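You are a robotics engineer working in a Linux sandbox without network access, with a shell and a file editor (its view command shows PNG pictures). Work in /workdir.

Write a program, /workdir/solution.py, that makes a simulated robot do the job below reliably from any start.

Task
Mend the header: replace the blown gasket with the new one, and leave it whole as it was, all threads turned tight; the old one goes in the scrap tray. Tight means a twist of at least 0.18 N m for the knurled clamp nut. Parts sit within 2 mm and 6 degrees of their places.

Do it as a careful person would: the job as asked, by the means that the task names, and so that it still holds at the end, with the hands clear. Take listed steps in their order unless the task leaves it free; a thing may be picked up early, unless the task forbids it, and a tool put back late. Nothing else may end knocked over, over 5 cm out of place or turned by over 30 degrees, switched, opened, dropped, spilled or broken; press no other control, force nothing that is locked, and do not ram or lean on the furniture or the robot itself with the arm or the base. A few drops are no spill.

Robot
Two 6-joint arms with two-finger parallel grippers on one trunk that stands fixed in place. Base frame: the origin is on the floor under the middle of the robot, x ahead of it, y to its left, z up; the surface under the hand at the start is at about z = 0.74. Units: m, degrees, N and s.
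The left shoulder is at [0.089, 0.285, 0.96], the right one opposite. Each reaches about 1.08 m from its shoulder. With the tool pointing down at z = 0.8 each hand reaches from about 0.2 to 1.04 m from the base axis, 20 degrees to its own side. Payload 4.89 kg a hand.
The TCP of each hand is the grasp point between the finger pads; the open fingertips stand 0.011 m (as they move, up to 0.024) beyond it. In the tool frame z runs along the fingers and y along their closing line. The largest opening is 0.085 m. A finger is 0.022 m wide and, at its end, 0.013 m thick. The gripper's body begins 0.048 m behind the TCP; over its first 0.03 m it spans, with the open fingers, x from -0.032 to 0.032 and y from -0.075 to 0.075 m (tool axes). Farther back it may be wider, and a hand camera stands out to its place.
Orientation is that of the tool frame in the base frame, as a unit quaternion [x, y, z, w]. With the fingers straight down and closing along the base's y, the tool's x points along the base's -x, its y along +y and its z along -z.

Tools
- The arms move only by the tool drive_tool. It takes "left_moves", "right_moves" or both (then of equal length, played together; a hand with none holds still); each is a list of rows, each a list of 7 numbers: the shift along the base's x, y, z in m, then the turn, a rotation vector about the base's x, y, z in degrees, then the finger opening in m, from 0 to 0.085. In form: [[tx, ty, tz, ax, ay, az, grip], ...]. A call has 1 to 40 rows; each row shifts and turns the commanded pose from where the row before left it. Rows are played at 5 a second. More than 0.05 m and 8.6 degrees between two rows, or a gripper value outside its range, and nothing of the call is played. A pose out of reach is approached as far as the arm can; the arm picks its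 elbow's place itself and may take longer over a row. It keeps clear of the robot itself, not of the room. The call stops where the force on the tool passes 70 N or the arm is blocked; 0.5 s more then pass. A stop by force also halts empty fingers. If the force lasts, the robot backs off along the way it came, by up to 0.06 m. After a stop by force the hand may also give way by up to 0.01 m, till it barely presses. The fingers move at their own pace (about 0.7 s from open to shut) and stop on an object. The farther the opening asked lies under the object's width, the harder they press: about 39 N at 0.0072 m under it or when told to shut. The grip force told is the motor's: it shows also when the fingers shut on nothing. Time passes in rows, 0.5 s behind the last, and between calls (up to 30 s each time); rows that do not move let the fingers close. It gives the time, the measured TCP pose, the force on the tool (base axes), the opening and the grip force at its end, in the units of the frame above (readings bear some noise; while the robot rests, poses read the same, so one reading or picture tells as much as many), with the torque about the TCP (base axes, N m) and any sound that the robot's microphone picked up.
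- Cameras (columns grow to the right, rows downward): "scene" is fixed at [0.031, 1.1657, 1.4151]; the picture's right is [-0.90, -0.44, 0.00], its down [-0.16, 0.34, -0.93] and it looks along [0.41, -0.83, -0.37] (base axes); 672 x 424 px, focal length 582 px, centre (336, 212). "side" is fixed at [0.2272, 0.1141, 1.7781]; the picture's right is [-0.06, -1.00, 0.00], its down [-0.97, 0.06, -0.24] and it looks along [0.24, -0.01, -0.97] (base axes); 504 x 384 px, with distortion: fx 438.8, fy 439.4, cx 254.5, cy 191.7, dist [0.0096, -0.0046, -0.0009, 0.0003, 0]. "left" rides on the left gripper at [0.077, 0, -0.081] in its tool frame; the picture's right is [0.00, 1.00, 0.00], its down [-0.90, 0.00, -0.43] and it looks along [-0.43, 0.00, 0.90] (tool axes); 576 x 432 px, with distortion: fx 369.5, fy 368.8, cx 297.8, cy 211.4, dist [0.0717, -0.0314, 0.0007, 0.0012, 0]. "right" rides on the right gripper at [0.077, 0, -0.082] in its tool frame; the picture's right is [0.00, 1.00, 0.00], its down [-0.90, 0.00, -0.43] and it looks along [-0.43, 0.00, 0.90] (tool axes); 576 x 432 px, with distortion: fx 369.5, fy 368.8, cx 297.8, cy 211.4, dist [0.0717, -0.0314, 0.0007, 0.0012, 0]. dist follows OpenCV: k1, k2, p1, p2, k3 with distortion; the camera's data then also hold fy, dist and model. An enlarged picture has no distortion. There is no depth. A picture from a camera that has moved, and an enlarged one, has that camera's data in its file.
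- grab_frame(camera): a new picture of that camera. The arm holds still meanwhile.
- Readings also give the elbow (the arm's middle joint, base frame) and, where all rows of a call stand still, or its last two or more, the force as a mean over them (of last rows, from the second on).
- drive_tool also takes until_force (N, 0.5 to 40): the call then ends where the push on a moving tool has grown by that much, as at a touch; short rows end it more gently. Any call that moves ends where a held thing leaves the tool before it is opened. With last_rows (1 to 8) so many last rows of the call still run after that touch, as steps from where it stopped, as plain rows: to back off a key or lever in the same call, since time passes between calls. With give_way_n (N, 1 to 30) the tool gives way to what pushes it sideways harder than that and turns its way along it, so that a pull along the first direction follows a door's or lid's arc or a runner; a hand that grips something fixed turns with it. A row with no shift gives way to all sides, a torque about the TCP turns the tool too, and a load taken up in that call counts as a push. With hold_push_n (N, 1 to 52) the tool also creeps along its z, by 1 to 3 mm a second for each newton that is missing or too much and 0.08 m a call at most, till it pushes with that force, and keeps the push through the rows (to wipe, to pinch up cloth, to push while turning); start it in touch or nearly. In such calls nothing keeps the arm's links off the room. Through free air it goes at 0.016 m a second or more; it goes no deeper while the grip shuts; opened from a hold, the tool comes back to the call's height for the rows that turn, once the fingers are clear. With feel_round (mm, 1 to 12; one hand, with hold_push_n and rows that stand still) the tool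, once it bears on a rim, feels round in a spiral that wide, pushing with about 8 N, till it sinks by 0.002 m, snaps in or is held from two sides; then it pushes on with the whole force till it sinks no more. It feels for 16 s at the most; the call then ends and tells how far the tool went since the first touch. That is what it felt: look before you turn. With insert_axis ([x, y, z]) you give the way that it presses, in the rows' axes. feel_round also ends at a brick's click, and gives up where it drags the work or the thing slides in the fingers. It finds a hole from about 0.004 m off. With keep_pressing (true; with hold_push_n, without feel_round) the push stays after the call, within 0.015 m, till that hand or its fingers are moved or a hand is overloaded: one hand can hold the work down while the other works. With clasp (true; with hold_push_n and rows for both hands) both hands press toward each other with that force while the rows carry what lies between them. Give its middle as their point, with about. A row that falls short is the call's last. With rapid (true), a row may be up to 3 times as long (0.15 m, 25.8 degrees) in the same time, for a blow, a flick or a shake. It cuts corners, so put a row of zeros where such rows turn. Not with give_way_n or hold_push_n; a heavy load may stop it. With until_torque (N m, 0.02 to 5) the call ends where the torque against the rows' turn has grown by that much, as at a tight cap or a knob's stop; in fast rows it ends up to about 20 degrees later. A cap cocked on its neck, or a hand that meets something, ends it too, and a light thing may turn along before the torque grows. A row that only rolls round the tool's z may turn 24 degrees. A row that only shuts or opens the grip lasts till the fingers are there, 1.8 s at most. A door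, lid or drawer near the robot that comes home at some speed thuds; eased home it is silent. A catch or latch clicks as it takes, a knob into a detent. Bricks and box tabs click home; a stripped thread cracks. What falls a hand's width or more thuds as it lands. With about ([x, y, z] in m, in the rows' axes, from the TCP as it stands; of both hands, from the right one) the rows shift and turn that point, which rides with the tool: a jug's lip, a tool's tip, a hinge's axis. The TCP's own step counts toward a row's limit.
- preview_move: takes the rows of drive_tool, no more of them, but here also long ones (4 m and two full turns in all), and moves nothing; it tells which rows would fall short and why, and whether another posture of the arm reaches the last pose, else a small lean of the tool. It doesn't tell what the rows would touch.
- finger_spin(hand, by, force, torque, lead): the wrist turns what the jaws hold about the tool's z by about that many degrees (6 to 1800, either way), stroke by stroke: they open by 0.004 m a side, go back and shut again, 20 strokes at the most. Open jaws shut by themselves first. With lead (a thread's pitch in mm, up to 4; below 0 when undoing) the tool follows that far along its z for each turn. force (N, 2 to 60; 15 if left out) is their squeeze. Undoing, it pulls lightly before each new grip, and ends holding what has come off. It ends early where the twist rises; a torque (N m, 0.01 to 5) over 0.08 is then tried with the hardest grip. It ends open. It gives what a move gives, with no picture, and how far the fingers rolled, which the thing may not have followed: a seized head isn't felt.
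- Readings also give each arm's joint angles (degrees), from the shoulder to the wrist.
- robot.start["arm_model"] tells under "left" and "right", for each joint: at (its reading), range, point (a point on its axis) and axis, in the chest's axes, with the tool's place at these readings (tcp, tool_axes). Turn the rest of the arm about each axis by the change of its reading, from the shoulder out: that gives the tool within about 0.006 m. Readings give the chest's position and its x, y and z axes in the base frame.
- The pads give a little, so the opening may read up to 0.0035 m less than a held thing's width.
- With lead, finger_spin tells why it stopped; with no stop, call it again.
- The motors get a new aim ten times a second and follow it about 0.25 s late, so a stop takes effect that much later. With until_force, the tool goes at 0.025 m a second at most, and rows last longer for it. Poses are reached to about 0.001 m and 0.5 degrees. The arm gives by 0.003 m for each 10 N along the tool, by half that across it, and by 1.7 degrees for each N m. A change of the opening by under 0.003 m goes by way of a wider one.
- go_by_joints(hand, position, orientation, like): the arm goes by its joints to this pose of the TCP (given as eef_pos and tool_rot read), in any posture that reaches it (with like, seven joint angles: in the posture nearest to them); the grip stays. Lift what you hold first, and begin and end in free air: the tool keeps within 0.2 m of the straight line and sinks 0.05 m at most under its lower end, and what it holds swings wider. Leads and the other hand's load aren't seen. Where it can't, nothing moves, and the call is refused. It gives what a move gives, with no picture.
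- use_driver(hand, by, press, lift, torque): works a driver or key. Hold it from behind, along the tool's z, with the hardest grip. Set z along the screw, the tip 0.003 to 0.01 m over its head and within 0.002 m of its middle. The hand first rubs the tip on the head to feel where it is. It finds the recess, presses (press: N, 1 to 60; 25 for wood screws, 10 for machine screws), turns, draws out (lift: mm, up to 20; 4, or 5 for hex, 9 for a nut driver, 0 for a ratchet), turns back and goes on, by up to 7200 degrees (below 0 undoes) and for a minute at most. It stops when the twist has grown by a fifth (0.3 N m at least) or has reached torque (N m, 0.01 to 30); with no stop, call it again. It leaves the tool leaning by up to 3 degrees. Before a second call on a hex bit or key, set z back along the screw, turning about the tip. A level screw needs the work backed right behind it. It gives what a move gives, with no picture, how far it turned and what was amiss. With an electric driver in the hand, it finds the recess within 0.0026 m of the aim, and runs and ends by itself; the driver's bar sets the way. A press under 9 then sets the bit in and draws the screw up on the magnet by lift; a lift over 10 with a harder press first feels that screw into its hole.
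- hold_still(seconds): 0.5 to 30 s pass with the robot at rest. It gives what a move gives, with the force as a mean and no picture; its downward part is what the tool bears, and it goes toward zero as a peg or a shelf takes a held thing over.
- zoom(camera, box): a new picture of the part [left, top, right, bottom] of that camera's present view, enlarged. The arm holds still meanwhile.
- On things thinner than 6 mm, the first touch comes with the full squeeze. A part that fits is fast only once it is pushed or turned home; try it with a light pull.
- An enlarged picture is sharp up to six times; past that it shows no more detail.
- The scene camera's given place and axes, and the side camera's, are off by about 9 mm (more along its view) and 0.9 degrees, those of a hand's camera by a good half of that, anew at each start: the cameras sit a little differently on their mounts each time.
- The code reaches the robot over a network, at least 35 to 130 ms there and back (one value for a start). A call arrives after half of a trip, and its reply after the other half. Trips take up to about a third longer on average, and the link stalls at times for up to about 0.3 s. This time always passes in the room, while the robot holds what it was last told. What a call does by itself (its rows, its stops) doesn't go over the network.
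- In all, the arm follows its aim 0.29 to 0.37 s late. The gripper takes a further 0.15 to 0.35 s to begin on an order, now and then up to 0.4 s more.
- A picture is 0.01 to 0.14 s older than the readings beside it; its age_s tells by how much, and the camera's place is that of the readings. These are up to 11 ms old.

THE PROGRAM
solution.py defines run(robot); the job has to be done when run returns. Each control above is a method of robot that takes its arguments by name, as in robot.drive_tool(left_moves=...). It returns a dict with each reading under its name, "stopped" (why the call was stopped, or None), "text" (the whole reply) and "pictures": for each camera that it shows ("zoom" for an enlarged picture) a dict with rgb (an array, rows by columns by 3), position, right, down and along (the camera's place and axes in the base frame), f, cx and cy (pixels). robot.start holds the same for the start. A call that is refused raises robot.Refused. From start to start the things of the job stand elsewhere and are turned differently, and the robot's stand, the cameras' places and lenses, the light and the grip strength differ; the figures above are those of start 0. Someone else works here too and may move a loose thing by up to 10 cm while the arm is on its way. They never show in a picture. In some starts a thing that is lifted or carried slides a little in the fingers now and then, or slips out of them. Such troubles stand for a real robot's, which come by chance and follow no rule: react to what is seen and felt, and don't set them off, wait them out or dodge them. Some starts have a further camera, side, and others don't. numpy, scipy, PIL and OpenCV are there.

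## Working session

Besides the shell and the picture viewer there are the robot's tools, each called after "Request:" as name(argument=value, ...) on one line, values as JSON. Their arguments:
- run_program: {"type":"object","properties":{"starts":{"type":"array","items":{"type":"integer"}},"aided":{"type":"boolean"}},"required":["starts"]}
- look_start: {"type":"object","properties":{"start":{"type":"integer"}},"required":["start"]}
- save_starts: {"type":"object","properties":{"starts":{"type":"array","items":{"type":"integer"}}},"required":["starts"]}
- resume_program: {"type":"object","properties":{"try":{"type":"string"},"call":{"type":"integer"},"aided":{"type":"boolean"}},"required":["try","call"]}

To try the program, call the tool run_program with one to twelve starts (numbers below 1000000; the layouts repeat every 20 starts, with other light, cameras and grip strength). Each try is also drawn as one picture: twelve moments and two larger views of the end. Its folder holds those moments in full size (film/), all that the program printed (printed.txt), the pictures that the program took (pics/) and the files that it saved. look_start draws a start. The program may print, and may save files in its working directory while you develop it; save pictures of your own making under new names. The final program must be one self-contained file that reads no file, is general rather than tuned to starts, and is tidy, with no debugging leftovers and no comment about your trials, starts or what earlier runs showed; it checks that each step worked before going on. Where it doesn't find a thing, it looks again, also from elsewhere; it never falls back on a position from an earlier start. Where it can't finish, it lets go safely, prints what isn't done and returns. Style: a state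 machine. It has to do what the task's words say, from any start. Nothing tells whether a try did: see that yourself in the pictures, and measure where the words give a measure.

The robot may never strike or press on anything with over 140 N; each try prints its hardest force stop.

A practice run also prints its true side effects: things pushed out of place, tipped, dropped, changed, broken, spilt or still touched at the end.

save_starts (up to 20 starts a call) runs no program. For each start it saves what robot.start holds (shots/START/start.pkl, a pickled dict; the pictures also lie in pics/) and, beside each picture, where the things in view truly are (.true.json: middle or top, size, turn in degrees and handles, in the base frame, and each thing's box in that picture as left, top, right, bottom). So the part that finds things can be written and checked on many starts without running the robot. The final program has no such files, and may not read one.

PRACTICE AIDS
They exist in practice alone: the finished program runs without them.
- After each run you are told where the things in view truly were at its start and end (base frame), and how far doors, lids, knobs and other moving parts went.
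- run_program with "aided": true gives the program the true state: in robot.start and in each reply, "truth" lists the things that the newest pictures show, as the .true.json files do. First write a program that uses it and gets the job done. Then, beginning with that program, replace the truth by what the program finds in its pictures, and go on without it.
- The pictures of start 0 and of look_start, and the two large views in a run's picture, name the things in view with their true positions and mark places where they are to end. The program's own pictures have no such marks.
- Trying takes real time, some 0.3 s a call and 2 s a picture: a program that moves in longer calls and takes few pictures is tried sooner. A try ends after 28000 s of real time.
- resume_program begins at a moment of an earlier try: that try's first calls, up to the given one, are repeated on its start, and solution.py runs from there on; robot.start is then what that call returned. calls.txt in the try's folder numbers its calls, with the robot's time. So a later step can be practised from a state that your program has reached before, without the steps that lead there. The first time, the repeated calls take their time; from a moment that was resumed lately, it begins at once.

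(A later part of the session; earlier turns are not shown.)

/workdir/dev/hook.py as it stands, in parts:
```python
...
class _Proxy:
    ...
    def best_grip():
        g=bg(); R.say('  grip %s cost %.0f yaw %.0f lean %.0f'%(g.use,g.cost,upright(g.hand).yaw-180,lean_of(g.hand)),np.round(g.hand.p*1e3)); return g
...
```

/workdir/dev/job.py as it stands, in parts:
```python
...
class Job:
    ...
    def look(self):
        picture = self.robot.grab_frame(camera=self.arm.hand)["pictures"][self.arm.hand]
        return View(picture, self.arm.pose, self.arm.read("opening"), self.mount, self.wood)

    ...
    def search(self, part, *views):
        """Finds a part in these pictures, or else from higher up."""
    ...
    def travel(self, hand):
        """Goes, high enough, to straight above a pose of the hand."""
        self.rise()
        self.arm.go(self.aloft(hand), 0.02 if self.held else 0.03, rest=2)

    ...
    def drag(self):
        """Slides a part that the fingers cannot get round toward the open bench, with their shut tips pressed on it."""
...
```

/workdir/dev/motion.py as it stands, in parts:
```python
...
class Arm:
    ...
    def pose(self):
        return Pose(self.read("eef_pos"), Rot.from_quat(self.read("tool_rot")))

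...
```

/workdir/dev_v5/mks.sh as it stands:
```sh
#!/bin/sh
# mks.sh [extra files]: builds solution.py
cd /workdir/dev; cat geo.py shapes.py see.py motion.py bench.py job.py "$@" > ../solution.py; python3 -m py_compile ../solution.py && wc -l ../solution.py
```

```bash
cd /workdir/dev; grep -v "fit \|pic \|preview\|stop \|grip " ../runs/042_start74/trace.txt | cut -c1-135 | head -24; cat > x4.py <<'EOF'
def EXPERIMENT(job,R):
    def go():
        for part in (job.parts[2],job.parts[0],job.parts[1]):
            for k in range(2):
                job.part=part; job.bad_grips=[]; job.arm.grip=part.kind.wide; job.travel(job.best_grip().hand); job.search(part,job.look()); p0=part.pose
                job.drag(); want=part.pose.p-p0.p; job.arm.grip=part.kind.wide; job.travel(job.best_grip().hand); job.search(part,job.look())
                print(part.name,'hand moved',np.round(want*1e3),'part moved',np.round((part.pose.p-p0.p)*1e3),'tilt %.0f'%part.pose.tilt)
        return None
    return go
EOF
./mks.sh hook.py resume.py x4.py
```

```text
0 #0 FIND_HEADER casting the bench at [476.9 125.  771.3] yaw -90.0 tilt 0.0
305 #2   askew None
329 #4   search casting at [476.9 125.  770.1] yaw -90.0 tilt 0.7 err [ 1.  -0.2 -1.6] -0.0 tilt 0
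329 #4 FIND casting the bench at [476.9 125.  770.1] yaw -90.0 tilt 0.7 err [ 1.  -0.2 -1.6] -0.0 tilt 0
334 #7   search casting at [476.7 125.  770.9] yaw -90.2 tilt 1.0 err [ 0.4 -0.2 -0.2] -0.2 tilt 0
334 #7 GRASP casting the bench at [476.7 125.  770.9] yaw -90.2 tilt 1.0 err [ 0.4 -0.2 -0.2] -0.2 tilt 0
342 #14 LIFT casting the bench at [476.9 125.  771.1] yaw -90.1 tilt 0.5 err [ 0.8 -0.2 -0.2] -0.1 tilt 0
345 #17   hold True [ 0.2  0.  45.9] at [476.4 125.2 819.8] yaw -89.9 tilt 0.4 err [ 0.3  0.2 -0.5] 0.1 tilt 0
345 #17   shed_gasket  
348 #20   hold True [ 0.2  0.1 45.9] at [475.5 125.1 844.6] yaw -89.9 tilt 0.1 err [-0.5  0.1 -0.9] 0.1 tilt 0
348 #20 LAY_DOWN casting the bench at [475.5 125.1 844.6] yaw -89.9 tilt 0.1 err [-0.5  0.1 -0.9] 0.1 tilt 0
354 #23 RECOVER casting the bench at [475.5 125.1 844.6] yaw -89.9 tilt 0.1 err [197.5  10.1 105.1] -18.9 tilt 180
358 #27   search casting at [333.9 124.4 771.2] yaw -70.8 tilt 179.0 err [-0.2  0.  -1.8] 0.2 tilt 180
382 #33   search first nut at [304.6 140.6 738.3] yaw -90.0 tilt 0.0 err [-0.4 -0.4 -1.7] -0.0 tilt 0
382 #33   search second nut at [476.6   5.3 738.3] yaw -135.2 tilt 0.2 err [-0.4 -0.6 -1.7] -0.2 tilt 0
382 #33   search yoke at [417.1 -95.2 739.3] yaw -135.2 tilt 0.7 err [-0.1 -0.1 -0.7] -0.2 tilt 0
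382 #33   search new gasket at [504.7 -75.8 757.4] yaw -86.1 tilt 0.7 err [-0.3  0.2 -0.6] -0.1 tilt 0
382 #33   search scrap tray at [349.1  16.2 740. ] yaw -92.2 tilt 0.7 err [1.1 1.3 0. ] -0.2 tilt None
382 #33 FIND casting the bench at [333.9 124.4 771.2] yaw -70.8 tilt 179.0 err [-0.2  0.  -1.8] 0.2 tilt 180
416 #44   search casting at [334.4 124.5 771.3] yaw -70.9 tilt 178.6 err [ 0.3  0.1 -1.9] 0.1 tilt 180
416 #44 GRASP casting the bench at [334.4 124.5 771.3] yaw -70.9 tilt 178.6 err [ 0.3  0.1 -1.9] 0.1 tilt 180
430 #62 LIFT casting the bench at [334.5 124.  771.2] yaw -70.3 tilt 178.8 err [ 0.5 -0.7 -1.9] 0.7 tilt 180
436 #65   hold True [-24.8   0.   11.7] at [334.3 124.3 876.5] yaw -70.4 tilt 179.2 err [-0.  -0.2 -1.1] 0.6 tilt 180
436 #65 SET_RIGHT casting the bench at [334.3 124.3 876.5] yaw -70.4 tilt 179.2 err [-0.  -0.2 -1.1] 0.6 tilt 180
1799 ../solution.py
```

Request:
resume_program(try="040_start74", call=170, aided=true)

```text
start 74: the program ran to its end; ended at 501 s after 122 calls; force stops 0; side effects: none; picture: runs/043_start74/film.png
truly, at the start (base frame, m): new gasket middle [0.505, -0.076, 0.759], turned -86.0 degrees; header casting middle [0.506, 0.125, 0.788], turned -90.0 degrees; clamp yoke middle [0.477, 0.125, 0.798], turned -90.0 degrees; knurled clamp nut middle [0.477, 0.16, 0.823], turned -90.0 degrees; knurled clamp nut middle [0.477, 0.09, 0.823], turned -90.0 degrees; blown gasket middle [0.477, 0.125, 0.771], turned -90.0 degrees; scrap tray top [0.348, 0.022, 0.744], turned -91.0 degrees; wet header leaflet middle [0.67, 0.054, 0.873], turned -91.0 degrees; gasket rest middle [0.505, -0.076, 0.749], turned -86.0 degrees; whistle lever middle [0.383, -0.259, 0.764], turned -90.0 degrees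; whistle leaflet middle [0.681, -0.385, 0.873], turned -90.0 degrees; scrap tray middle [0.348, 0.022, 0.751], turned -91.0 degrees
truly, at the end (base frame, m): new gasket middle [0.505, -0.076, 0.759], turned -86.0 degrees; header casting middle [0.505, 0.125, 0.788], turned -90.0 degrees; clamp yoke middle [0.31, -0.109, 0.757], turned -135.0 degrees; knurled clamp nut middle [0.471, 0.004, 0.748], turned 41.0 degrees; knurled clamp nut middle [0.386, 0.196, 0.748], turned 86.0 degrees; blown gasket middle [0.477, 0.125, 0.771], turned -90.0 degrees; scrap tray top [0.348, 0.022, 0.744], turned -91.0 degrees; gasket rest middle [0.505, -0.076, 0.749], turned -86.0 degrees; scrap tray middle [0.348, 0.022, 0.751], turned -91.0 degrees; wet header leaflet middle [0.67, 0.054, 0.873], turned -91.0 degrees; valve spring middle [0.313, -0.21, 0.759], turned -90.0 degrees; whistle lever middle [0.383, -0.259, 0.764], turned -90.0 degrees; whistle bell middle [0.383, -0.485, 0.773], turned -90.0 degrees; steel ball middle [0.313, -0.26, 0.761], turned -90.0 degrees; spacer sleeve middle [0.383, -0.42, 0.771], turned -90.0 degrees; valve bonnet middle [0.313, -0.435, 0.768], turned -90.0 degrees
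yoke hand moved [-53. -30.   0.] part moved [-50. -28.  -0.] tilt 0
yoke hand moved [-58.  14.   0.] part moved [-58.  15.   0.] tilt 0
first nut hand moved [45. -0.  0.] part moved [31.  2. -0.] tilt 0
first nut hand moved [30. 53.  0.] part moved [28. 49. -0.] tilt 0
second nut hand moved [58. 14.  0.] part moved [49. 12. -0.] tilt 0
second nut hand moved [-58. -14.   0.] part moved [-56. -14.   0.] tilt 0
t 501 previews 50 {'find': 0, 'drop': 0, 'recover': 0, 'set_right': 0, 'drag': 6, 'back_off': 0}
```

```bash
cd /workdir/dev; ls; cat mks.sh; wc -l geo.py shapes.py see.py motion.py bench.py job.py
```

```text
arm.py
ba.py
base.py
bench.py
cam.py
data.py
drops.py
e1.py
e10.py
e11.py
e2.py
e3.py
e4.py
e5.py
e6.py
e7.py
e8.py
e9.py
ed.py
ev.py
geo.py
hook.py
job.py
kin.py
lg.py
lib.py
mk.py
mkres.py
mks.sh
mon.py
mont.py
motion.py
o1.py
o2.py
o3.py
off.py
p1.py
p2.py
p3.py
resume.py
see.py
shapes.py
shed.pkl
t1.py
t10.py
t11.py
t12.py
t13.py
t14.py
t15.py
t16.py
t17.py
t18.py
t19.py
t1r.py
t2.py
t20.py
t21.py
t22.py
t23.py
t24.py
t3.py
t30.py
t31.py
t32.py
t33.py
t34.py
t4.py
t5.py
t6.py
t7.py
t7b.py
t8.py
t9.py
tr.py
x1.py
x2.py
x3.py
x4.py
#!/bin/sh
# mks.sh [extra files]: builds solution.py
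cd /workdir/dev; cat geo.py shapes.py see.py motion.py bench.py job.py "$@" > ../solution.py; python3 -m py_compile ../solution.py && wc -l ../solution.py
  165 geo.py
  132 shapes.py
  276 see.py
  213 motion.py
   66 bench.py
  817 job.py
 1669 total
```

```bash
cd /workdir/dev; cat geo.py shapes.py
```

```text
"""Mends the header: nuts, yoke and casting off, the blown gasket to the scrap tray, the new one on, all back and tight.

The left hand does the work and its camera all the looking. Things are found by fitting their outlines to pictures.
"""
from collections import namedtuple
from contextlib import suppress
from copy import copy
from itertools import chain, islice, product

import numpy as np
import cv2
from scipy import ndimage
from scipy.optimize import least_squares
from scipy.spatial.transform import Rotation as Rot

MM = 0.001
UP = np.array([0.0, 0.0, 1.0])
DOWN = Rot.from_quat([0, 1, 0, 0])


# ---------------------------------------------------------------- geometry

def turn(axis, degrees):
    return Rot.from_euler(axis, degrees, degrees=True)


def unit(v):
    return v / np.linalg.norm(v, axis=-1, keepdims=True)


class Pose:
    """A place and an orientation."""

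    def __init__(self, p=(0, 0, 0), R=Rot.identity()):
        self.p, self.R = np.array(p, float), R

    def __mul__(self, other):
        return Pose(self.apply(other.p), self.R * other.R)

    def inv(self):
        return Pose(-self.R.inv().apply(self.p), self.R.inv())

    def apply(self, points):
        return np.asarray(points) @ self.R.as_matrix().T + self.p

    def raised(self, dz):
        return Pose(self.p + UP * dz, self.R)

    def nudged(self, step, axes):
        """Shifted along and turned about these axes (mm, degrees)."""
        return Pose(self.p + axes.apply(step[:3]) * MM, Rot.from_rotvec(axes.apply(step[3:]), degrees=True) * self.R)

    def turned(self, R, about):
        return Pose(about + R.apply(self.p - about), R * self.R)

    def apart(self, other):
        return np.linalg.norm(self.p - other.p)

    def angle(self, other):
        return np.degrees((self.R * other.R.inv()).magnitude())

    @property
    def yaw(self):
        x = self.R.apply([1, 0, 0])
        return np.degrees(np.arctan2(x[1], x[0]))

    @property
    def tilt(self):
        return np.degrees(np.arccos(np.clip(self.R.apply(UP)[2], -1, 1)))


def outline(circles, spacing=2.0):
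    """Evenly spaced points round the convex hull of circles (x, y, radius)."""
    angle = np.linspace(0, 2 * np.pi, 96, endpoint=False)
    points = np.vstack([[x, y] + r * np.c_[np.cos(angle), np.sin(angle)] for x, y, r in circles])
    hull = points[cv2.convexHull(points.astype(np.float32), returnPoints=False).ravel()]
    hull = np.vstack([hull, hull[:1]])
    way = np.r_[0, np.cumsum(np.linalg.norm(np.diff(hull, axis=0), axis=1))]
    at = np.linspace(0, way[-1], max(20, int(way[-1] / spacing)), endpoint=False)
    return np.c_[np.interp(at, way, hull[:, 0]), np.interp(at, way, hull[:, 1])]


def rounded_box(a, b, r, x=0, y=0):
    return [(x + i * (a - r), y + j * (b - r), r) for i in (-1, 1) for j in (-1, 1)]


def ring(circles, z, spacing=2.0):
    """Rows of point, tangent and radius (none) along a level outline; drawn in mm, given in m."""
    xy = outline(circles, spacing)
    along = unit(np.roll(xy, -1, 0) - np.roll(xy, 1, 0))
    return np.c_[xy * MM, np.full(len(xy), z * MM), along, np.zeros((len(xy), 2))]


def flanks(line, radius):
    """The two outlines of a round rod that runs along a line."""
    return np.vstack([np.c_[line[:, :6], np.full(len(line), side * radius * MM)] for side in (-1, 1)])


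class Prism:
    """An upright convex body: the hull of some circles between two heights (mm)."""

    def __init__(self, circles, low, high):
        self.circles, self.low, self.high = circles, low, high
        angle = np.linspace(0, 2 * np.pi, 24, endpoint=False)
        sides = np.c_[np.cos(angle), np.sin(angle)]
        reach = np.max([sides @ [x, y] + r for x, y, r in circles], axis=0)
        self.normals = np.vstack([np.c_[sides, np.zeros(24)], UP, -UP])
        self.limits = np.r_[reach, high, -low] * MM

    def rims(self, spacing=2.0):
        return np.vstack([ring(self.circles, z, spacing) for z in (self.low, self.high)])

    def core(self):
        """Points deep inside the body."""
        points = ring(self.circles, (self.low + self.high) / 2, 10)[:, :3]
        return (points + points.mean(0)) / 2

    def flanks(self):
        (x, y, radius), = self.circles
        return flanks(np.array([[x * MM, y * MM, z * MM, *UP] for z in np.arange(self.low + 1, self.high, 2)]), radius)

    def distance(self, points):
        return (points @ self.normals.T - self.limits).max(-1)

    def hides(self, points, eye, grown):
        """Which points lie in or behind the body, seen from the eye."""
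        room = self.limits + grown - points @ self.normals.T
        rate = (eye - points) @ self.normals.T
        at = room / np.where(np.abs(rate) < 1e-9, 1e-9, rate)
        enter = np.where(rate < -1e-9, at, 0).max(-1)
        leave = np.where(rate >= -1e-9, at, 1).min(-1)
        return enter < leave


class Shape:
    """What a thing looks like: solid bodies, edges, and patches of known colour."""

    def __init__(self, bodies, edges, paint=(), period=180):
        self.bodies, self.edges, self.period = bodies, np.vstack(edges), period
        self.points = np.vstack([body.rims(6) for body in bodies])[:, :3]
        self.core = np.vstack([body.core() for body in bodies])
        self.middle = self.points.mean(0)
        self.size = np.linalg.norm(self.points, axis=1).max()
        self.paint = [(colour, points[:, :3]) for colour, points in paint]

    def bottom(self, pose):
        return pose.apply(self.points)[:, 2].min()

    def top(self, pose):
        return pose.apply(self.points)[:, 2].max()

    def distance(self, points):
        return np.min([body.distance(points) for body in self.bodies], axis=0)

    def edges_from(self, eye):
        """Points and tangents of the edges that are in sight from there."""
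        points, along, radius = np.split(self.edges, [3, 6], axis=1)
        across = np.cross(along, unit(eye - points))
        sine = np.linalg.norm(across, axis=1)
        points = points + radius * across / np.maximum(sine, 1e-6)[:, None]
        seen = (sine > 0.35) & ~self.hides(points, eye)
        return points[seen], along[seen]

    def hides(self, points, eye, grown=-0.3 * MM):
        return np.any([body.hides(points, eye, grown) for body in self.bodies], axis=0)


# ---------------------------------------------------------------- the things of the job
# Drawn in mm, with the origin in the middle of the underside and x along the line of the studs.

BENCH_Z = 0.74
STUDS = (-35, 35)
SEAT, STUD_TOP, PITCH = 30 * MM, 90 * MM, 1.25 * MM


def lozenge(middle, end):
    return [(0, 0, middle)] + [(x, 0, end) for x in STUDS]


def holes(radius, *heights, at=STUDS):
    return [ring([(x, 0, radius)], z, 1.0) for x in at for z in heights]


def gasket_shape(colour):
    sheet = Prism(lozenge(22, 13), 0, 2)
    return Shape([sheet], [ring(sheet.circles, 2), *holes(4.4, 2), *holes(7.7, 2, at=[0])],
                 [(colour, ring(lozenge(17, 9), 2, 5))])


def loop(z, beyond=30, aside=0):
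    """A line along the casting's copper loop."""
    line = ring(rounded_box(9 + aside, 30 + aside, 9 + aside, y=42.5), z)
    return line[line[:, 1] > beyond * MM]


def copper(z, beyond):
    """Where the loop shows its colour: either side of the highlight along its middle."""
    return "copper", np.vstack([loop(z, beyond, aside)[::2] for aside in (-2, 2)])


def casting_shape():
    flange, boss = Prism(lozenge(19.8, 10.8), 0.2, 8.7), Prism([(0, 0, 14)], 8.7, 31.7)
    tube = Prism(rounded_box(12, 33, 11, y=43), 17.5, 18.5)
    return Shape([flange, boss, tube], [flange.rims(), boss.rims(), boss.flanks(), flanks(loop(18), 3.3), *holes(4.8, 0.2, 8.7)],
                 [copper(18, 16)], 360)


def yoke_shape():
    bar = Prism(rounded_box(45.9, 12, 3), 25, 33.6)
    legs = [Prism([(x, 0, 9)], 0, 25) for x in STUDS]
    return Shape([bar, *legs], [bar.rims(), *[ring(leg.circles, 0) for leg in legs], *[leg.flanks() for leg in legs],
                                *holes(4.6, 0, 33.6)], [("blue", ring(rounded_box(43, 8, 2), 29.5, 5))])


def nut_shape():
    body, collar = Prism([(0, 0, 12.45)], 5, 16.1), Prism([(0, 0, 8)], 0, 5)
    return Shape([body, collar], [body.rims(1.5), body.flanks(), ring(collar.circles, 0, 1.5), collar.flanks(),
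                                  *holes(4.5, 0, 16, at=[0])], [("brass", ring([(0, 0, 9.5)], 11))], 1)


def tray_shape():
    rim = rounded_box(69, 49, 7)
    walls = ([Prism(rounded_box(66, 1.5, 1, y=y), 0, 21.5) for y in (-47.5, 47.5)]
             + [Prism(rounded_box(1.5, 46, 1, x=x), 0, 21.5) for x in (-67.5, 67.5)])
    return Shape([Prism(rim, 0, 3), *walls], [ring(rim, 21.5, 4)],
                 [("red", ring(rounded_box(a, a - 20, 5), 22, 12)) for a in (64, 45)])


def base_shape():
    """The fixed part of the header: plate, seat, studs and feed pipe."""
    bodies = [Prism(rounded_box(75, 42, 1), -10, 10), Prism(lozenge(20, 11), 10, 29),
              *[Prism([(x, 0, 4)], 29, 90) for x in STUDS], Prism([(-30, 29, 5), (-100, 29, 5)], 0, 26)]
    return Shape(bodies, [bodies[0].rims()])


def header_shape():
    """The header when it is whole."""
    plate, bar = Prism(rounded_box(75, 42, 1), 0, 10), Prism(rounded_box(46, 12, 3), 66, 75)
    nuts = [Prism([(x, 0, 12.4)], 75, 91) for x in STUDS]
    others = [Prism(lozenge(22, 13), 10, 41), Prism([(0, 0, 14)], 41, 66)] + [Prism([(x, 0, 9)], 41, 66) for x in STUDS]
    return Shape([plate, bar, *nuts, *others],
                 [ring(plate.circles, 10, 4), bar.rims(3), *[ring(nut.circles, 91, 1.5) for nut in nuts], *holes(4.5, 91)],
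                 [("blue", ring(rounded_box(18, 8, 2), 75)), copper(50, 30)], 360)


def gripper(opening):
    """The two fingers, their knuckles and the palm, in the tool's frame."""
    side, tip = opening / MM / 2, fingertip(opening) / MM
    bodies = [Prism(rounded_box(a, b, 1, y=way * (side + b + gap)), low, high) for way in (-1, 1)
              for a, b, gap, low, high in ((11, 6.5, 0, -30, tip), (19, 22, 3, -70, tip - 48))]
    bodies.append(Prism(rounded_box(32, 45, 1), -78, -48))
    return Shape(bodies, [body.rims(8) for body in bodies])


def fingertip(opening):
    """How far the fingertips stand beyond the TCP."""
    return np.interp(opening, [0.026, 0.044, 0.056, 0.085], [23.7, 22, 19.6, 11]) * MM


def block(low, high, spacing):
    """Points that fill a box; drawn in mm, given in m."""
    sides = [np.linspace(a, b, int(np.ceil((b - a) / spacing)) + 1) for a, b in zip(low, high)]
    return np.stack(np.meshgrid(*sides), -1).reshape(-1, 3) * MM


def finger_points(opening):
    side, tip = opening / MM / 2, fingertip(opening) / MM
    points = np.vstack([block((-11, side, z), (11, side + 13, z), 8) for z in (tip, tip - 15, tip - 30)])
    return np.vstack([points, points * [1, -1, 1]])


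def hand_points(opening):
    """The knuckles, the gripper's body, the camera and the wrist, in the tool's frame."""
    side = opening / MM / 2 + 33
    return np.vstack([block((-15, -side, -22), (15, side, -22), 15), block((-32, -68, -78), (32, 68, -48), 22),
                      block((55, -22, -105), (100, 22, -66), 20), block((-40, -40, -280), (40, 40, -110), 40)])


HEADER, BASE = header_shape(), base_shape()
REST = Shape([Prism(rounded_box(46, 31, 1), 0, 8), Prism(rounded_box(24, 12, 1), 8, 17)], [ring(rounded_box(45, 30, 1), 8)])
REST_TOP, TRAY_FLOOR = 18 * MM, 4 * MM
PAD = 16 * MM  # how far beyond the TCP the pads take a part

# A kind of part: its shape; how high over its underside the TCP holds it; the opening before and in the grip;
# the height of its place on the header; the ways it can lie (roll, pitch, height over the bench);
# and other places to grip it by, when it has fallen (point, and the axis along which the fingers close).
Kind = namedtuple("Kind", "shape hold wide tight seat lies handles")
FLAT = ((0, 0, 0), (0, 0, REST_TOP), (0, 0, SEAT))
NUT = Kind(nut_shape(), 28 * MM, 0.039, 0.008, 75 * MM, ((0, 0, 0), (50, 0, 0), (90, 0, 0), (180, 0, 0)),
           (((0, 0, 10.5), 0), ((0, 0, 8), 2)))
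YOKE = Kind(yoke_shape(), 47.5 * MM, 0.04, 0.001, 41 * MM, ((0, 0, 0), (84, 0, 0), (180, 0, 0)),
            (((35, 0, 5.5), 0), ((-35, 0, 5.5), 0), ((0, 0, 29), 1), ((33, 0, 29), 1), ((0, 0, 29), 2)))
CASTING = Kind(casting_shape(), 47.5 * MM, 0.042, 0.014, 32 * MM, ((0, 0, 0), (104, -14, 0), (104, 14, 0), (180, 0, 0)),
               (((0, 32, 18), 0), ((0, 0, 25), 0), ((26, 0, 4), 1), ((-26, 0, 4), 1)))
OLD_GASKET = Kind(gasket_shape("rust"), 15 * MM, 0.056, 0.036, SEAT, FLAT, ())
NEW_GASKET = Kind(gasket_shape("green"), 16 * MM, 0.056, 0.036, SEAT, FLAT, ())
TRAY = Kind(tray_shape(), None, None, None, None, FLAT[:1], ())
```

```bash
cd /workdir/dev; cat see.py
```

```text
# ---------------------------------------------------------------- pictures

WOOD = np.array([0.26, -0.32])
# Each colour's shades: log(red / green) and log(blue / green) as against the bench's, and how far they may stray.
COLOURS = {"wood": [(0, 0, 0.1, 0.12)], "green": [(-0.68, 0.08, 0.25, 0.25)], "blue": [(-0.6, 0.78, 0.3, 0.3)],
           "red": [(0.7, 0.26, 0.45, 0.25)], "copper": [(0.32, -0.12, 0.2, 0.2), (0.48, -0.38, 0.18, 0.2)],
           "rust": [(0.04, 0.21, 0.17, 0.13)], "steel": [(-0.26, 0.38, 0.14, 0.14)],
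           "brass": [(-0.24, -0.05, 0.13, 0.2), (-0.12, -0.16, 0.12, 0.15), (-0.02, -0.28, 0.14, 0.17), (0.14, -0.6, 0.12, 0.28)]}
FINE = (1.3, 0.8, 0.8)
Sighting = namedtuple("Sighting", "pose support")


def best_of(sightings):
    return max(filter(None, sightings), key=lambda seen: seen.support, default=None)


def sample(image, uv):
    uv = uv.astype(np.float32)
    return cv2.remap(image, uv[..., 0], uv[..., 1], cv2.INTER_LINEAR, borderMode=cv2.BORDER_REPLICATE)


def camera_pose(picture):
    axes = np.array([picture["right"], picture["down"], picture["along"]], float).T
    return Pose(picture["position"], Rot.from_matrix(axes))


def hidden(points, eye, screens):
    """Which points lie behind one of these things (shape and pose)."""
    backs = [(shape, pose.inv()) for shape, pose in screens]
    return np.any([shape.hides(back.apply(points), back.apply(eye), 0.7 * MM) for shape, back in backs], axis=0)


class View:
    """A picture of the hand camera, and the things known to stand in the way in it."""

    def __init__(self, picture, hand, opening, mount, wood):
        self.rgb, self.hand = np.ascontiguousarray(picture["rgb"]), hand
        self.lens = np.array([[picture["f"], 0, picture["cx"] - 0.5],
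                              [0, picture.get("fy", picture["f"]), picture["cy"] - 0.5], [0, 0, 1.0]])
        self.distortion = np.array(picture.get("dist", np.zeros(5)), float)
        smooth = cv2.GaussianBlur(self.rgb.astype(np.float32) / 255, (0, 0), 0.7)
        self.lab = cv2.cvtColor(smooth, cv2.COLOR_RGB2Lab) * np.float32([1, 1.5, 1.5])
        self.tint = np.log((smooth[..., ::2] + 0.02) / (smooth[..., 1:2] + 0.02))
        self.tint[smooth[..., :2].min(-1) > 0.94] = wood + COLOURS["brass"][0][:2]  # polished brass glares white
        self.wood = wood
        self.screens = [(gripper(opening), hand)]
        self.set_mount(mount)

    def set_mount(self, mount):
        camera = self.hand * mount
        self.eye, self.axes = camera.p, camera.R.as_matrix()

    def project(self, points):
        q = (points - self.eye) @ self.axes
        x, y = np.moveaxis(np.clip(q[..., :2] / np.maximum(q[..., 2:], 1e-3), -1.2, 1.2), -1, 0)
        k1, k2, p1, p2, k3 = self.distortion
        r2 = x * x + y * y
        gain = 1 + r2 * (k1 + r2 * (k2 + r2 * k3))
        bent = np.stack([x * gain + 2 * p1 * x * y + p2 * (r2 + 2 * x * x),
                         y * gain + 2 * p2 * x * y + p1 * (r2 + 2 * y * y)], -1)
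        return bent * self.lens.diagonal()[:2] + self.lens[:2, 2]

    def rays(self, pixels):
        """Lines of sight in the camera's own axes."""
        xy = cv2.undistortPoints(np.reshape(pixels, (-1, 1, 2)).astype(float), self.lens, self.distortion)[:, 0]
        return np.c_[xy, np.ones(len(xy))]

    def inside(self, uv):
        return ((uv > 4) & (uv < np.array(self.rgb.shape[1::-1]) - 5)).all(-1)

    def behind(self, things):
        """The same picture, with these things (shape and pose) known to be in the way too."""
        view = copy(self)
        view.screens = self.screens + things
        return view

    def shows(self, points):
        return self.inside(self.project(points)) & ~hidden(points, self.eye, self.screens)

    def tinted(self, name, tint):
        """How well tints match a colour, from 0 to 1."""
        stray = np.min([(((tint - self.wood - shade[:2]) / shade[2:]) ** 2).sum(-1) for shade in COLOURS[name]], axis=0)
        return 1 / (1 + stray ** 3)

    def colour(self, name, points):
        """How well the picture has this colour at these points."""
        uv = self.project(points).reshape(-1, points.shape[-2], 2)
        return (self.inside(uv) * self.tinted(name, sample(self.tint, uv))).reshape(points.shape[:-1])

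    def patches(self, name, pixels):
        """Lines of sight to the patches of a colour that have about this radius, the fullest first."""
        match = ndimage.gaussian_filter(self.tinted(name, self.tint) ** 4, 0.7 * pixels, mode="constant")
        peaks = np.argwhere((match == ndimage.maximum_filter(match, int(2 * pixels))) & (match > 0.2 * match.max()))
        peaks = peaks[np.argsort(-match[tuple(peaks.T)])]
        return [self.axes @ self.rays(peak[::-1])[0] for peak in peaks]

    def painted(self, shape, pose):
        """How well a thing in this pose has its colours."""
        seen = [(name, points[self.shows(pose.apply(points))]) for name, points in shape.paint]
        matches = [self.colour(name, pose.apply(points)) for name, points in seen if len(points) > 2]
        return float(np.concatenate(matches).mean()) if matches else 0.0

    def edge_maps(self, grid):
        """For eight directions on a level grid, how clearly an edge runs that way."""
        uv = self.project(grid)
        gx, gy = [cv2.Sobel(sample(self.lab, uv), cv2.CV_32F, *order) / 4 for order in ((0, 1), (1, 0))]
        xx, xy, yy = (gx * gx).sum(-1), (gx * gy).sum(-1), (gy * gy).sum(-1)
        weight = (self.inside(uv) / (xx + yy + 1e-6) / (xx + yy + 7.0 ** 2)).astype(np.float32)
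        ways = [(float(np.cos(a)), float(np.sin(a))) for a in np.arange(8) * np.pi / 8]
        return [cv2.GaussianBlur(cv2.dilate((s * s * xx - 2 * s * c * xy + c * c * yy) ** 2 * weight, np.ones((2, 2))), (3, 3), 0)
                for c, s in ways]

    def match_edges(self, shape, pose, reach):
        """Looks across each edge of a shape for the picture's nearest strong one.

        Gives the shape's points, their normals and the matches in the picture, and the matches' strengths (0 to 1).
        """
        points, tangents = shape.edges_from(pose.inv().apply(self.eye))
        seen = self.shows(pose.apply(points))
        if not seen.any():
            return np.zeros((0, 3)), np.zeros((0, 2)), np.zeros((0, 2)), np.zeros(0)
        uv = self.project(pose.apply(points[seen]))
        along = unit(self.project(pose.apply(points[seen] + MM * tangents[seen])) - uv)
        normal = along[:, ::-1] * [1, -1]
        reach = max(1.5, reach * self.lens[0, 0] / np.linalg.norm(pose.p - self.eye))
        steps = np.arange(-int(2 * reach) - 3, int(2 * reach) + 4) / 2
        line = uv[:, None] + steps[:, None] * normal[:, None]
        profile = sum(sample(self.lab, line + aside * along[:, None]) for aside in (-1.2, 0, 1.2)) / 3
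        slope = np.linalg.norm(profile[:, 4:] - profile[:, :-4], axis=-1)
        before, here, after, steps = slope[:, :-2], slope[:, 1:-1], slope[:, 2:], steps[3:-3]
        strength = here ** 2 / (here ** 2 + 4.0 ** 2) * ((here >= before) & (here > after))
        best = np.arange(len(uv)), (np.sqrt(here) * strength * np.exp(-(steps / reach) ** 2)).argmax(1)
        fine = (before - after)[best] / np.minimum((before - 2 * here + after)[best], -1e-6) / 4
        return points[seen], normal, uv + (steps[best[1]] + np.clip(fine, -0.25, 0.25))[:, None] * normal, strength[best]


def calibrate(views, mount):
    """How the camera really sits on the hand, from features seen in several pictures; and how many agree."""
    sift = cv2.SIFT_create(1500, contrastThreshold=0.008, enable_precise_upscale=True)
    found = [sift.detectAndCompute(cv2.cvtColor(view.rgb, cv2.COLOR_RGB2GRAY), None) for view in views]
    rays = [view.rays([point.pt for point in points]) for view, (points, _) in zip(views, found)]
    pairs = []
    for i in range(len(views)):
        for j in range(i):
            alike = [a for a, b in cv2.BFMatcher().knnMatch(found[i][1], found[j][1], k=2) if a.distance < 0.7 * b.distance]
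            if len(alike) > 8 and np.linalg.norm(views[i].eye - views[j].eye) > 0.01:
                pairs.append((views[i], views[j], rays[i][[m.queryIdx for m in alike]], rays[j][[m.trainIdx for m in alike]]))

    def misses(step):
        for view in views:
            view.set_mount(mount.nudged(step, mount.R))
        out = []
        for one, other, a, b in pairs:
            base = other.eye - one.eye
            line_a, line_b = np.cross(b @ other.axes.T, base) @ one.axes, np.cross(base, a @ one.axes.T) @ other.axes
            out.append((a * line_a).sum(1) / np.hypot(np.hypot(*line_a.T[:2]), np.hypot(*line_b.T[:2])))
        return np.concatenate(out) * views[0].lens[0, 0]

    step = np.zeros(6)
    for pixels in (8, 3, 1, 0.4):
        step = least_squares(misses, step, loss="cauchy", f_scale=pixels, x_scale=[1, 1, 1, 0.2, 0.2, 0.2]).x
    return mount.nudged(step, mount.R), int((np.abs(misses(step)) < 1).sum())


def fit(views, shape, start, freedom, reaches=(3, 3, 2, 2, *FINE), axes=Rot.identity()):
    """Fits a shape's edges to pictures; freedom is how far the pose may be off along and about the axes (mm, degrees).

    Gives the pose and the share of the edges that the pictures bear out.
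    """
    step, freedom = np.zeros(6), np.maximum(freedom, 1e-3)
    for reach in reaches:
        pose = start.nudged(step, axes)
        nearby = [start.nudged(step + 0.01 * way, axes) for way in np.eye(6)]
        rows = []
        for view in views:
            points, normal, found, strength = view.match_edges(shape, pose, reach * MM)
            size = np.linalg.norm(pose.p - view.eye) / view.lens[0, 0] / MM
            miss, *moved = [((found - view.project(at.apply(points))) * normal).sum(1) * size for at in (pose, *nearby)]
            rows.append(np.c_[miss, (miss - np.array(moved)).T / 0.01, strength, np.full(len(miss), size)])
        rows = np.vstack(rows)
        if len(rows) < 0.15 * len(shape.edges):
            return Sighting(start, 0.0)
        miss, J, strength, size = rows[:, 0], rows[:, 1:7], rows[:, 7], rows[:, 8]
        change = np.zeros(6)
        for _ in range(4):
            weight = strength / (1 + ((miss - J @ change) / (0.35 * reach)) ** 2)
            change = np.linalg.solve((J.T * weight) @ J + np.diag(4 / freedom ** 2), (J.T * weight) @ miss - 4 * step / freedom ** 2)
        step = step + change
    borne_out = np.abs(miss - J @ change) < np.maximum(0.6, size)
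    return Sighting(start.nudged(step, axes), float(np.mean(strength * borne_out)))


def sweep(view, shape, lying, half, count):
    """The likeliest poses of a thing that lies as given, but turned anyhow and up to half (m) away."""
    cell = max(1.5 * MM, half / 150)
    n, pad = int(half / cell), int(shape.size / cell) + 4
    steps = np.arange(-n - pad, n + pad + 1) * cell
    ground = np.stack(np.meshgrid(steps, steps, [0], indexing="ij"), -1)[:, :, 0] + lying.p
    maps = {}

    def layer(z, kind):
        level = round(z / 0.004)
        key = level, kind if kind in COLOURS else None
        if key not in maps:
            grid = ground + UP * level * 0.004
            maps[key] = view.colour(kind, grid).astype(np.float32) if key[1] else view.edge_maps(grid)
        return maps[key] if key[1] else maps[key][kind]

    paint = [(name, point) for name, points in shape.paint for point in points]
    paint = paint[::1 + len(paint) // 30]
    best, best_yaw = np.zeros((2, 2 * n + 1, 2 * n + 1), np.float32)
    for yaw in np.arange(0, shape.period if lying.tilt % 180 < 1 else 360, np.degrees(min(0.3, 2.5 * cell / shape.size))):
        R = turn("z", yaw) * lying.R
        edges = np.hstack(shape.edges_from(R.inv().apply(view.eye - lying.p)))
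        edges = edges[::1 + len(edges) // 130]
        along = R.apply(edges[:, 3:])
        ways = np.round(np.arctan2(along[:, 1], along[:, 0]) * 8 / np.pi).astype(int) % 8
        score = np.ones_like(best)
        for kinds, points, floor in ((ways.tolist(), edges[:, :3], 0), ([name for name, _ in paint], [p for _, p in paint], 0.3)):
            total = np.zeros_like(best)
            for kind, (x, y, z) in zip(kinds, R.apply(points)):
                i, j = pad + round(x / cell), pad + round(y / cell)
                total += layer(z, kind)[i:i + 2 * n + 1, j:j + 2 * n + 1]
            score *= floor + total / len(kinds)
        best_yaw[score > best] = yaw
        best = np.maximum(best, score)
    peaks = np.argwhere(best == ndimage.maximum_filter(best, int(0.03 / cell)))
    peaks = peaks[np.argsort(-best[tuple(peaks.T)])[:count]]
    return [Pose(ground[i + pad, j + pad], turn("z", best_yaw[i, j]) * lying.R) for i, j in peaks if best[i, j] > 0.15]


def tumble(view, shape, point, count):
    """The likeliest poses, in any orientation, of a thing whose paint has its middle near this point."""
    (colour, paint), = shape.paint
    cell, n, distance = max(MM, shape.size / 35), 8, np.linalg.norm(view.eye - point)
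    facing, pad = Pose(point, Rot.align_vectors(view.eye - point, UP)[0]), int(1.5 * shape.size / cell)
    steps = np.arange(-pad - n, pad + n + 1) * cell
    grid = facing.apply(np.stack(np.meshgrid(steps, steps, [0], indexing="ij"), -1)[:, :, 0])
    maps = np.float32([*view.edge_maps(grid), view.colour(colour, grid)])
    windows = np.lib.stride_tricks.sliding_window_view(maps, (2 * n + 1, 2 * n + 1), axis=(1, 2))
    spins = np.arange(0, 2 * np.pi, 2.5 * cell / shape.size)[:, None]

    def response(kinds, points):
        xy = (points[:, 0] + 1j * points[:, 1]) / (1 - points[:, 2] / distance) * np.exp(1j * spins) / cell + pad * (1 + 1j)
        i, j = np.clip(np.round([xy.real, xy.imag]), 0, 2 * pad).astype(int)
        return windows[kinds, i, j].mean(1)

    found = []
    for pitch in range(-80, 81, 16) if shape.period > 1 else [0]:
        for roll in np.linspace(0, 360, int(23 * np.cos(np.radians(pitch))), endpoint=False):
            side = Pose(R=turn("xy", (roll, pitch))) * Pose(-(2 * paint.mean(0) + shape.middle) / 3)
            points, along = shape.edges_from(side.inv().apply(UP * distance))
            if len(points) < 0.15 * len(shape.edges):
                continue
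            some, along = slice(None, None, 1 + len(points) // 90), side.R.apply(along)
            ways = np.round((np.arctan2(along[some, 1], along[some, 0]) + spins) * 8 / np.pi).astype(int) % 8
            covered = len(np.unique(np.round(side.apply(paint)[:, :2] / 0.004), axis=0))
            score = response(ways, side.apply(points[some])) * response(8, side.apply(paint)) * np.sqrt(covered)
            k, i, j = np.unravel_index(score.argmax(), score.shape)
            found.append((score.max(), facing * Pose([(i - n) * cell, (j - n) * cell, 0], turn("z", np.degrees(spins[k, 0]))) * side))
    return sorted(found, key=lambda pair: -pair[0])[:count]


def track(view, shape, expected, freedom, axes=Rot.identity()):
    """Fits a shape near where it is expected, starting afresh from all round while that fits better."""
    ways = np.diag(freedom)[np.greater(freedom, 2)]
    seen = fit([view], shape, expected, freedom, axes=axes)
    for _ in range(4):
        other = best_of(fit([view], shape, seen.pose.nudged(size * way, axes), freedom, (3, 2, 1.3, 0.8), axes)
                        for size in (0.6, -0.6, 1.4, -1.4) for way in ways if seen.support < 0.8)
        if not other or other.support < seen.support + 0.02:
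            break
        seen = other
    return fit([view], shape, seen.pose, freedom, FINE, axes)
```

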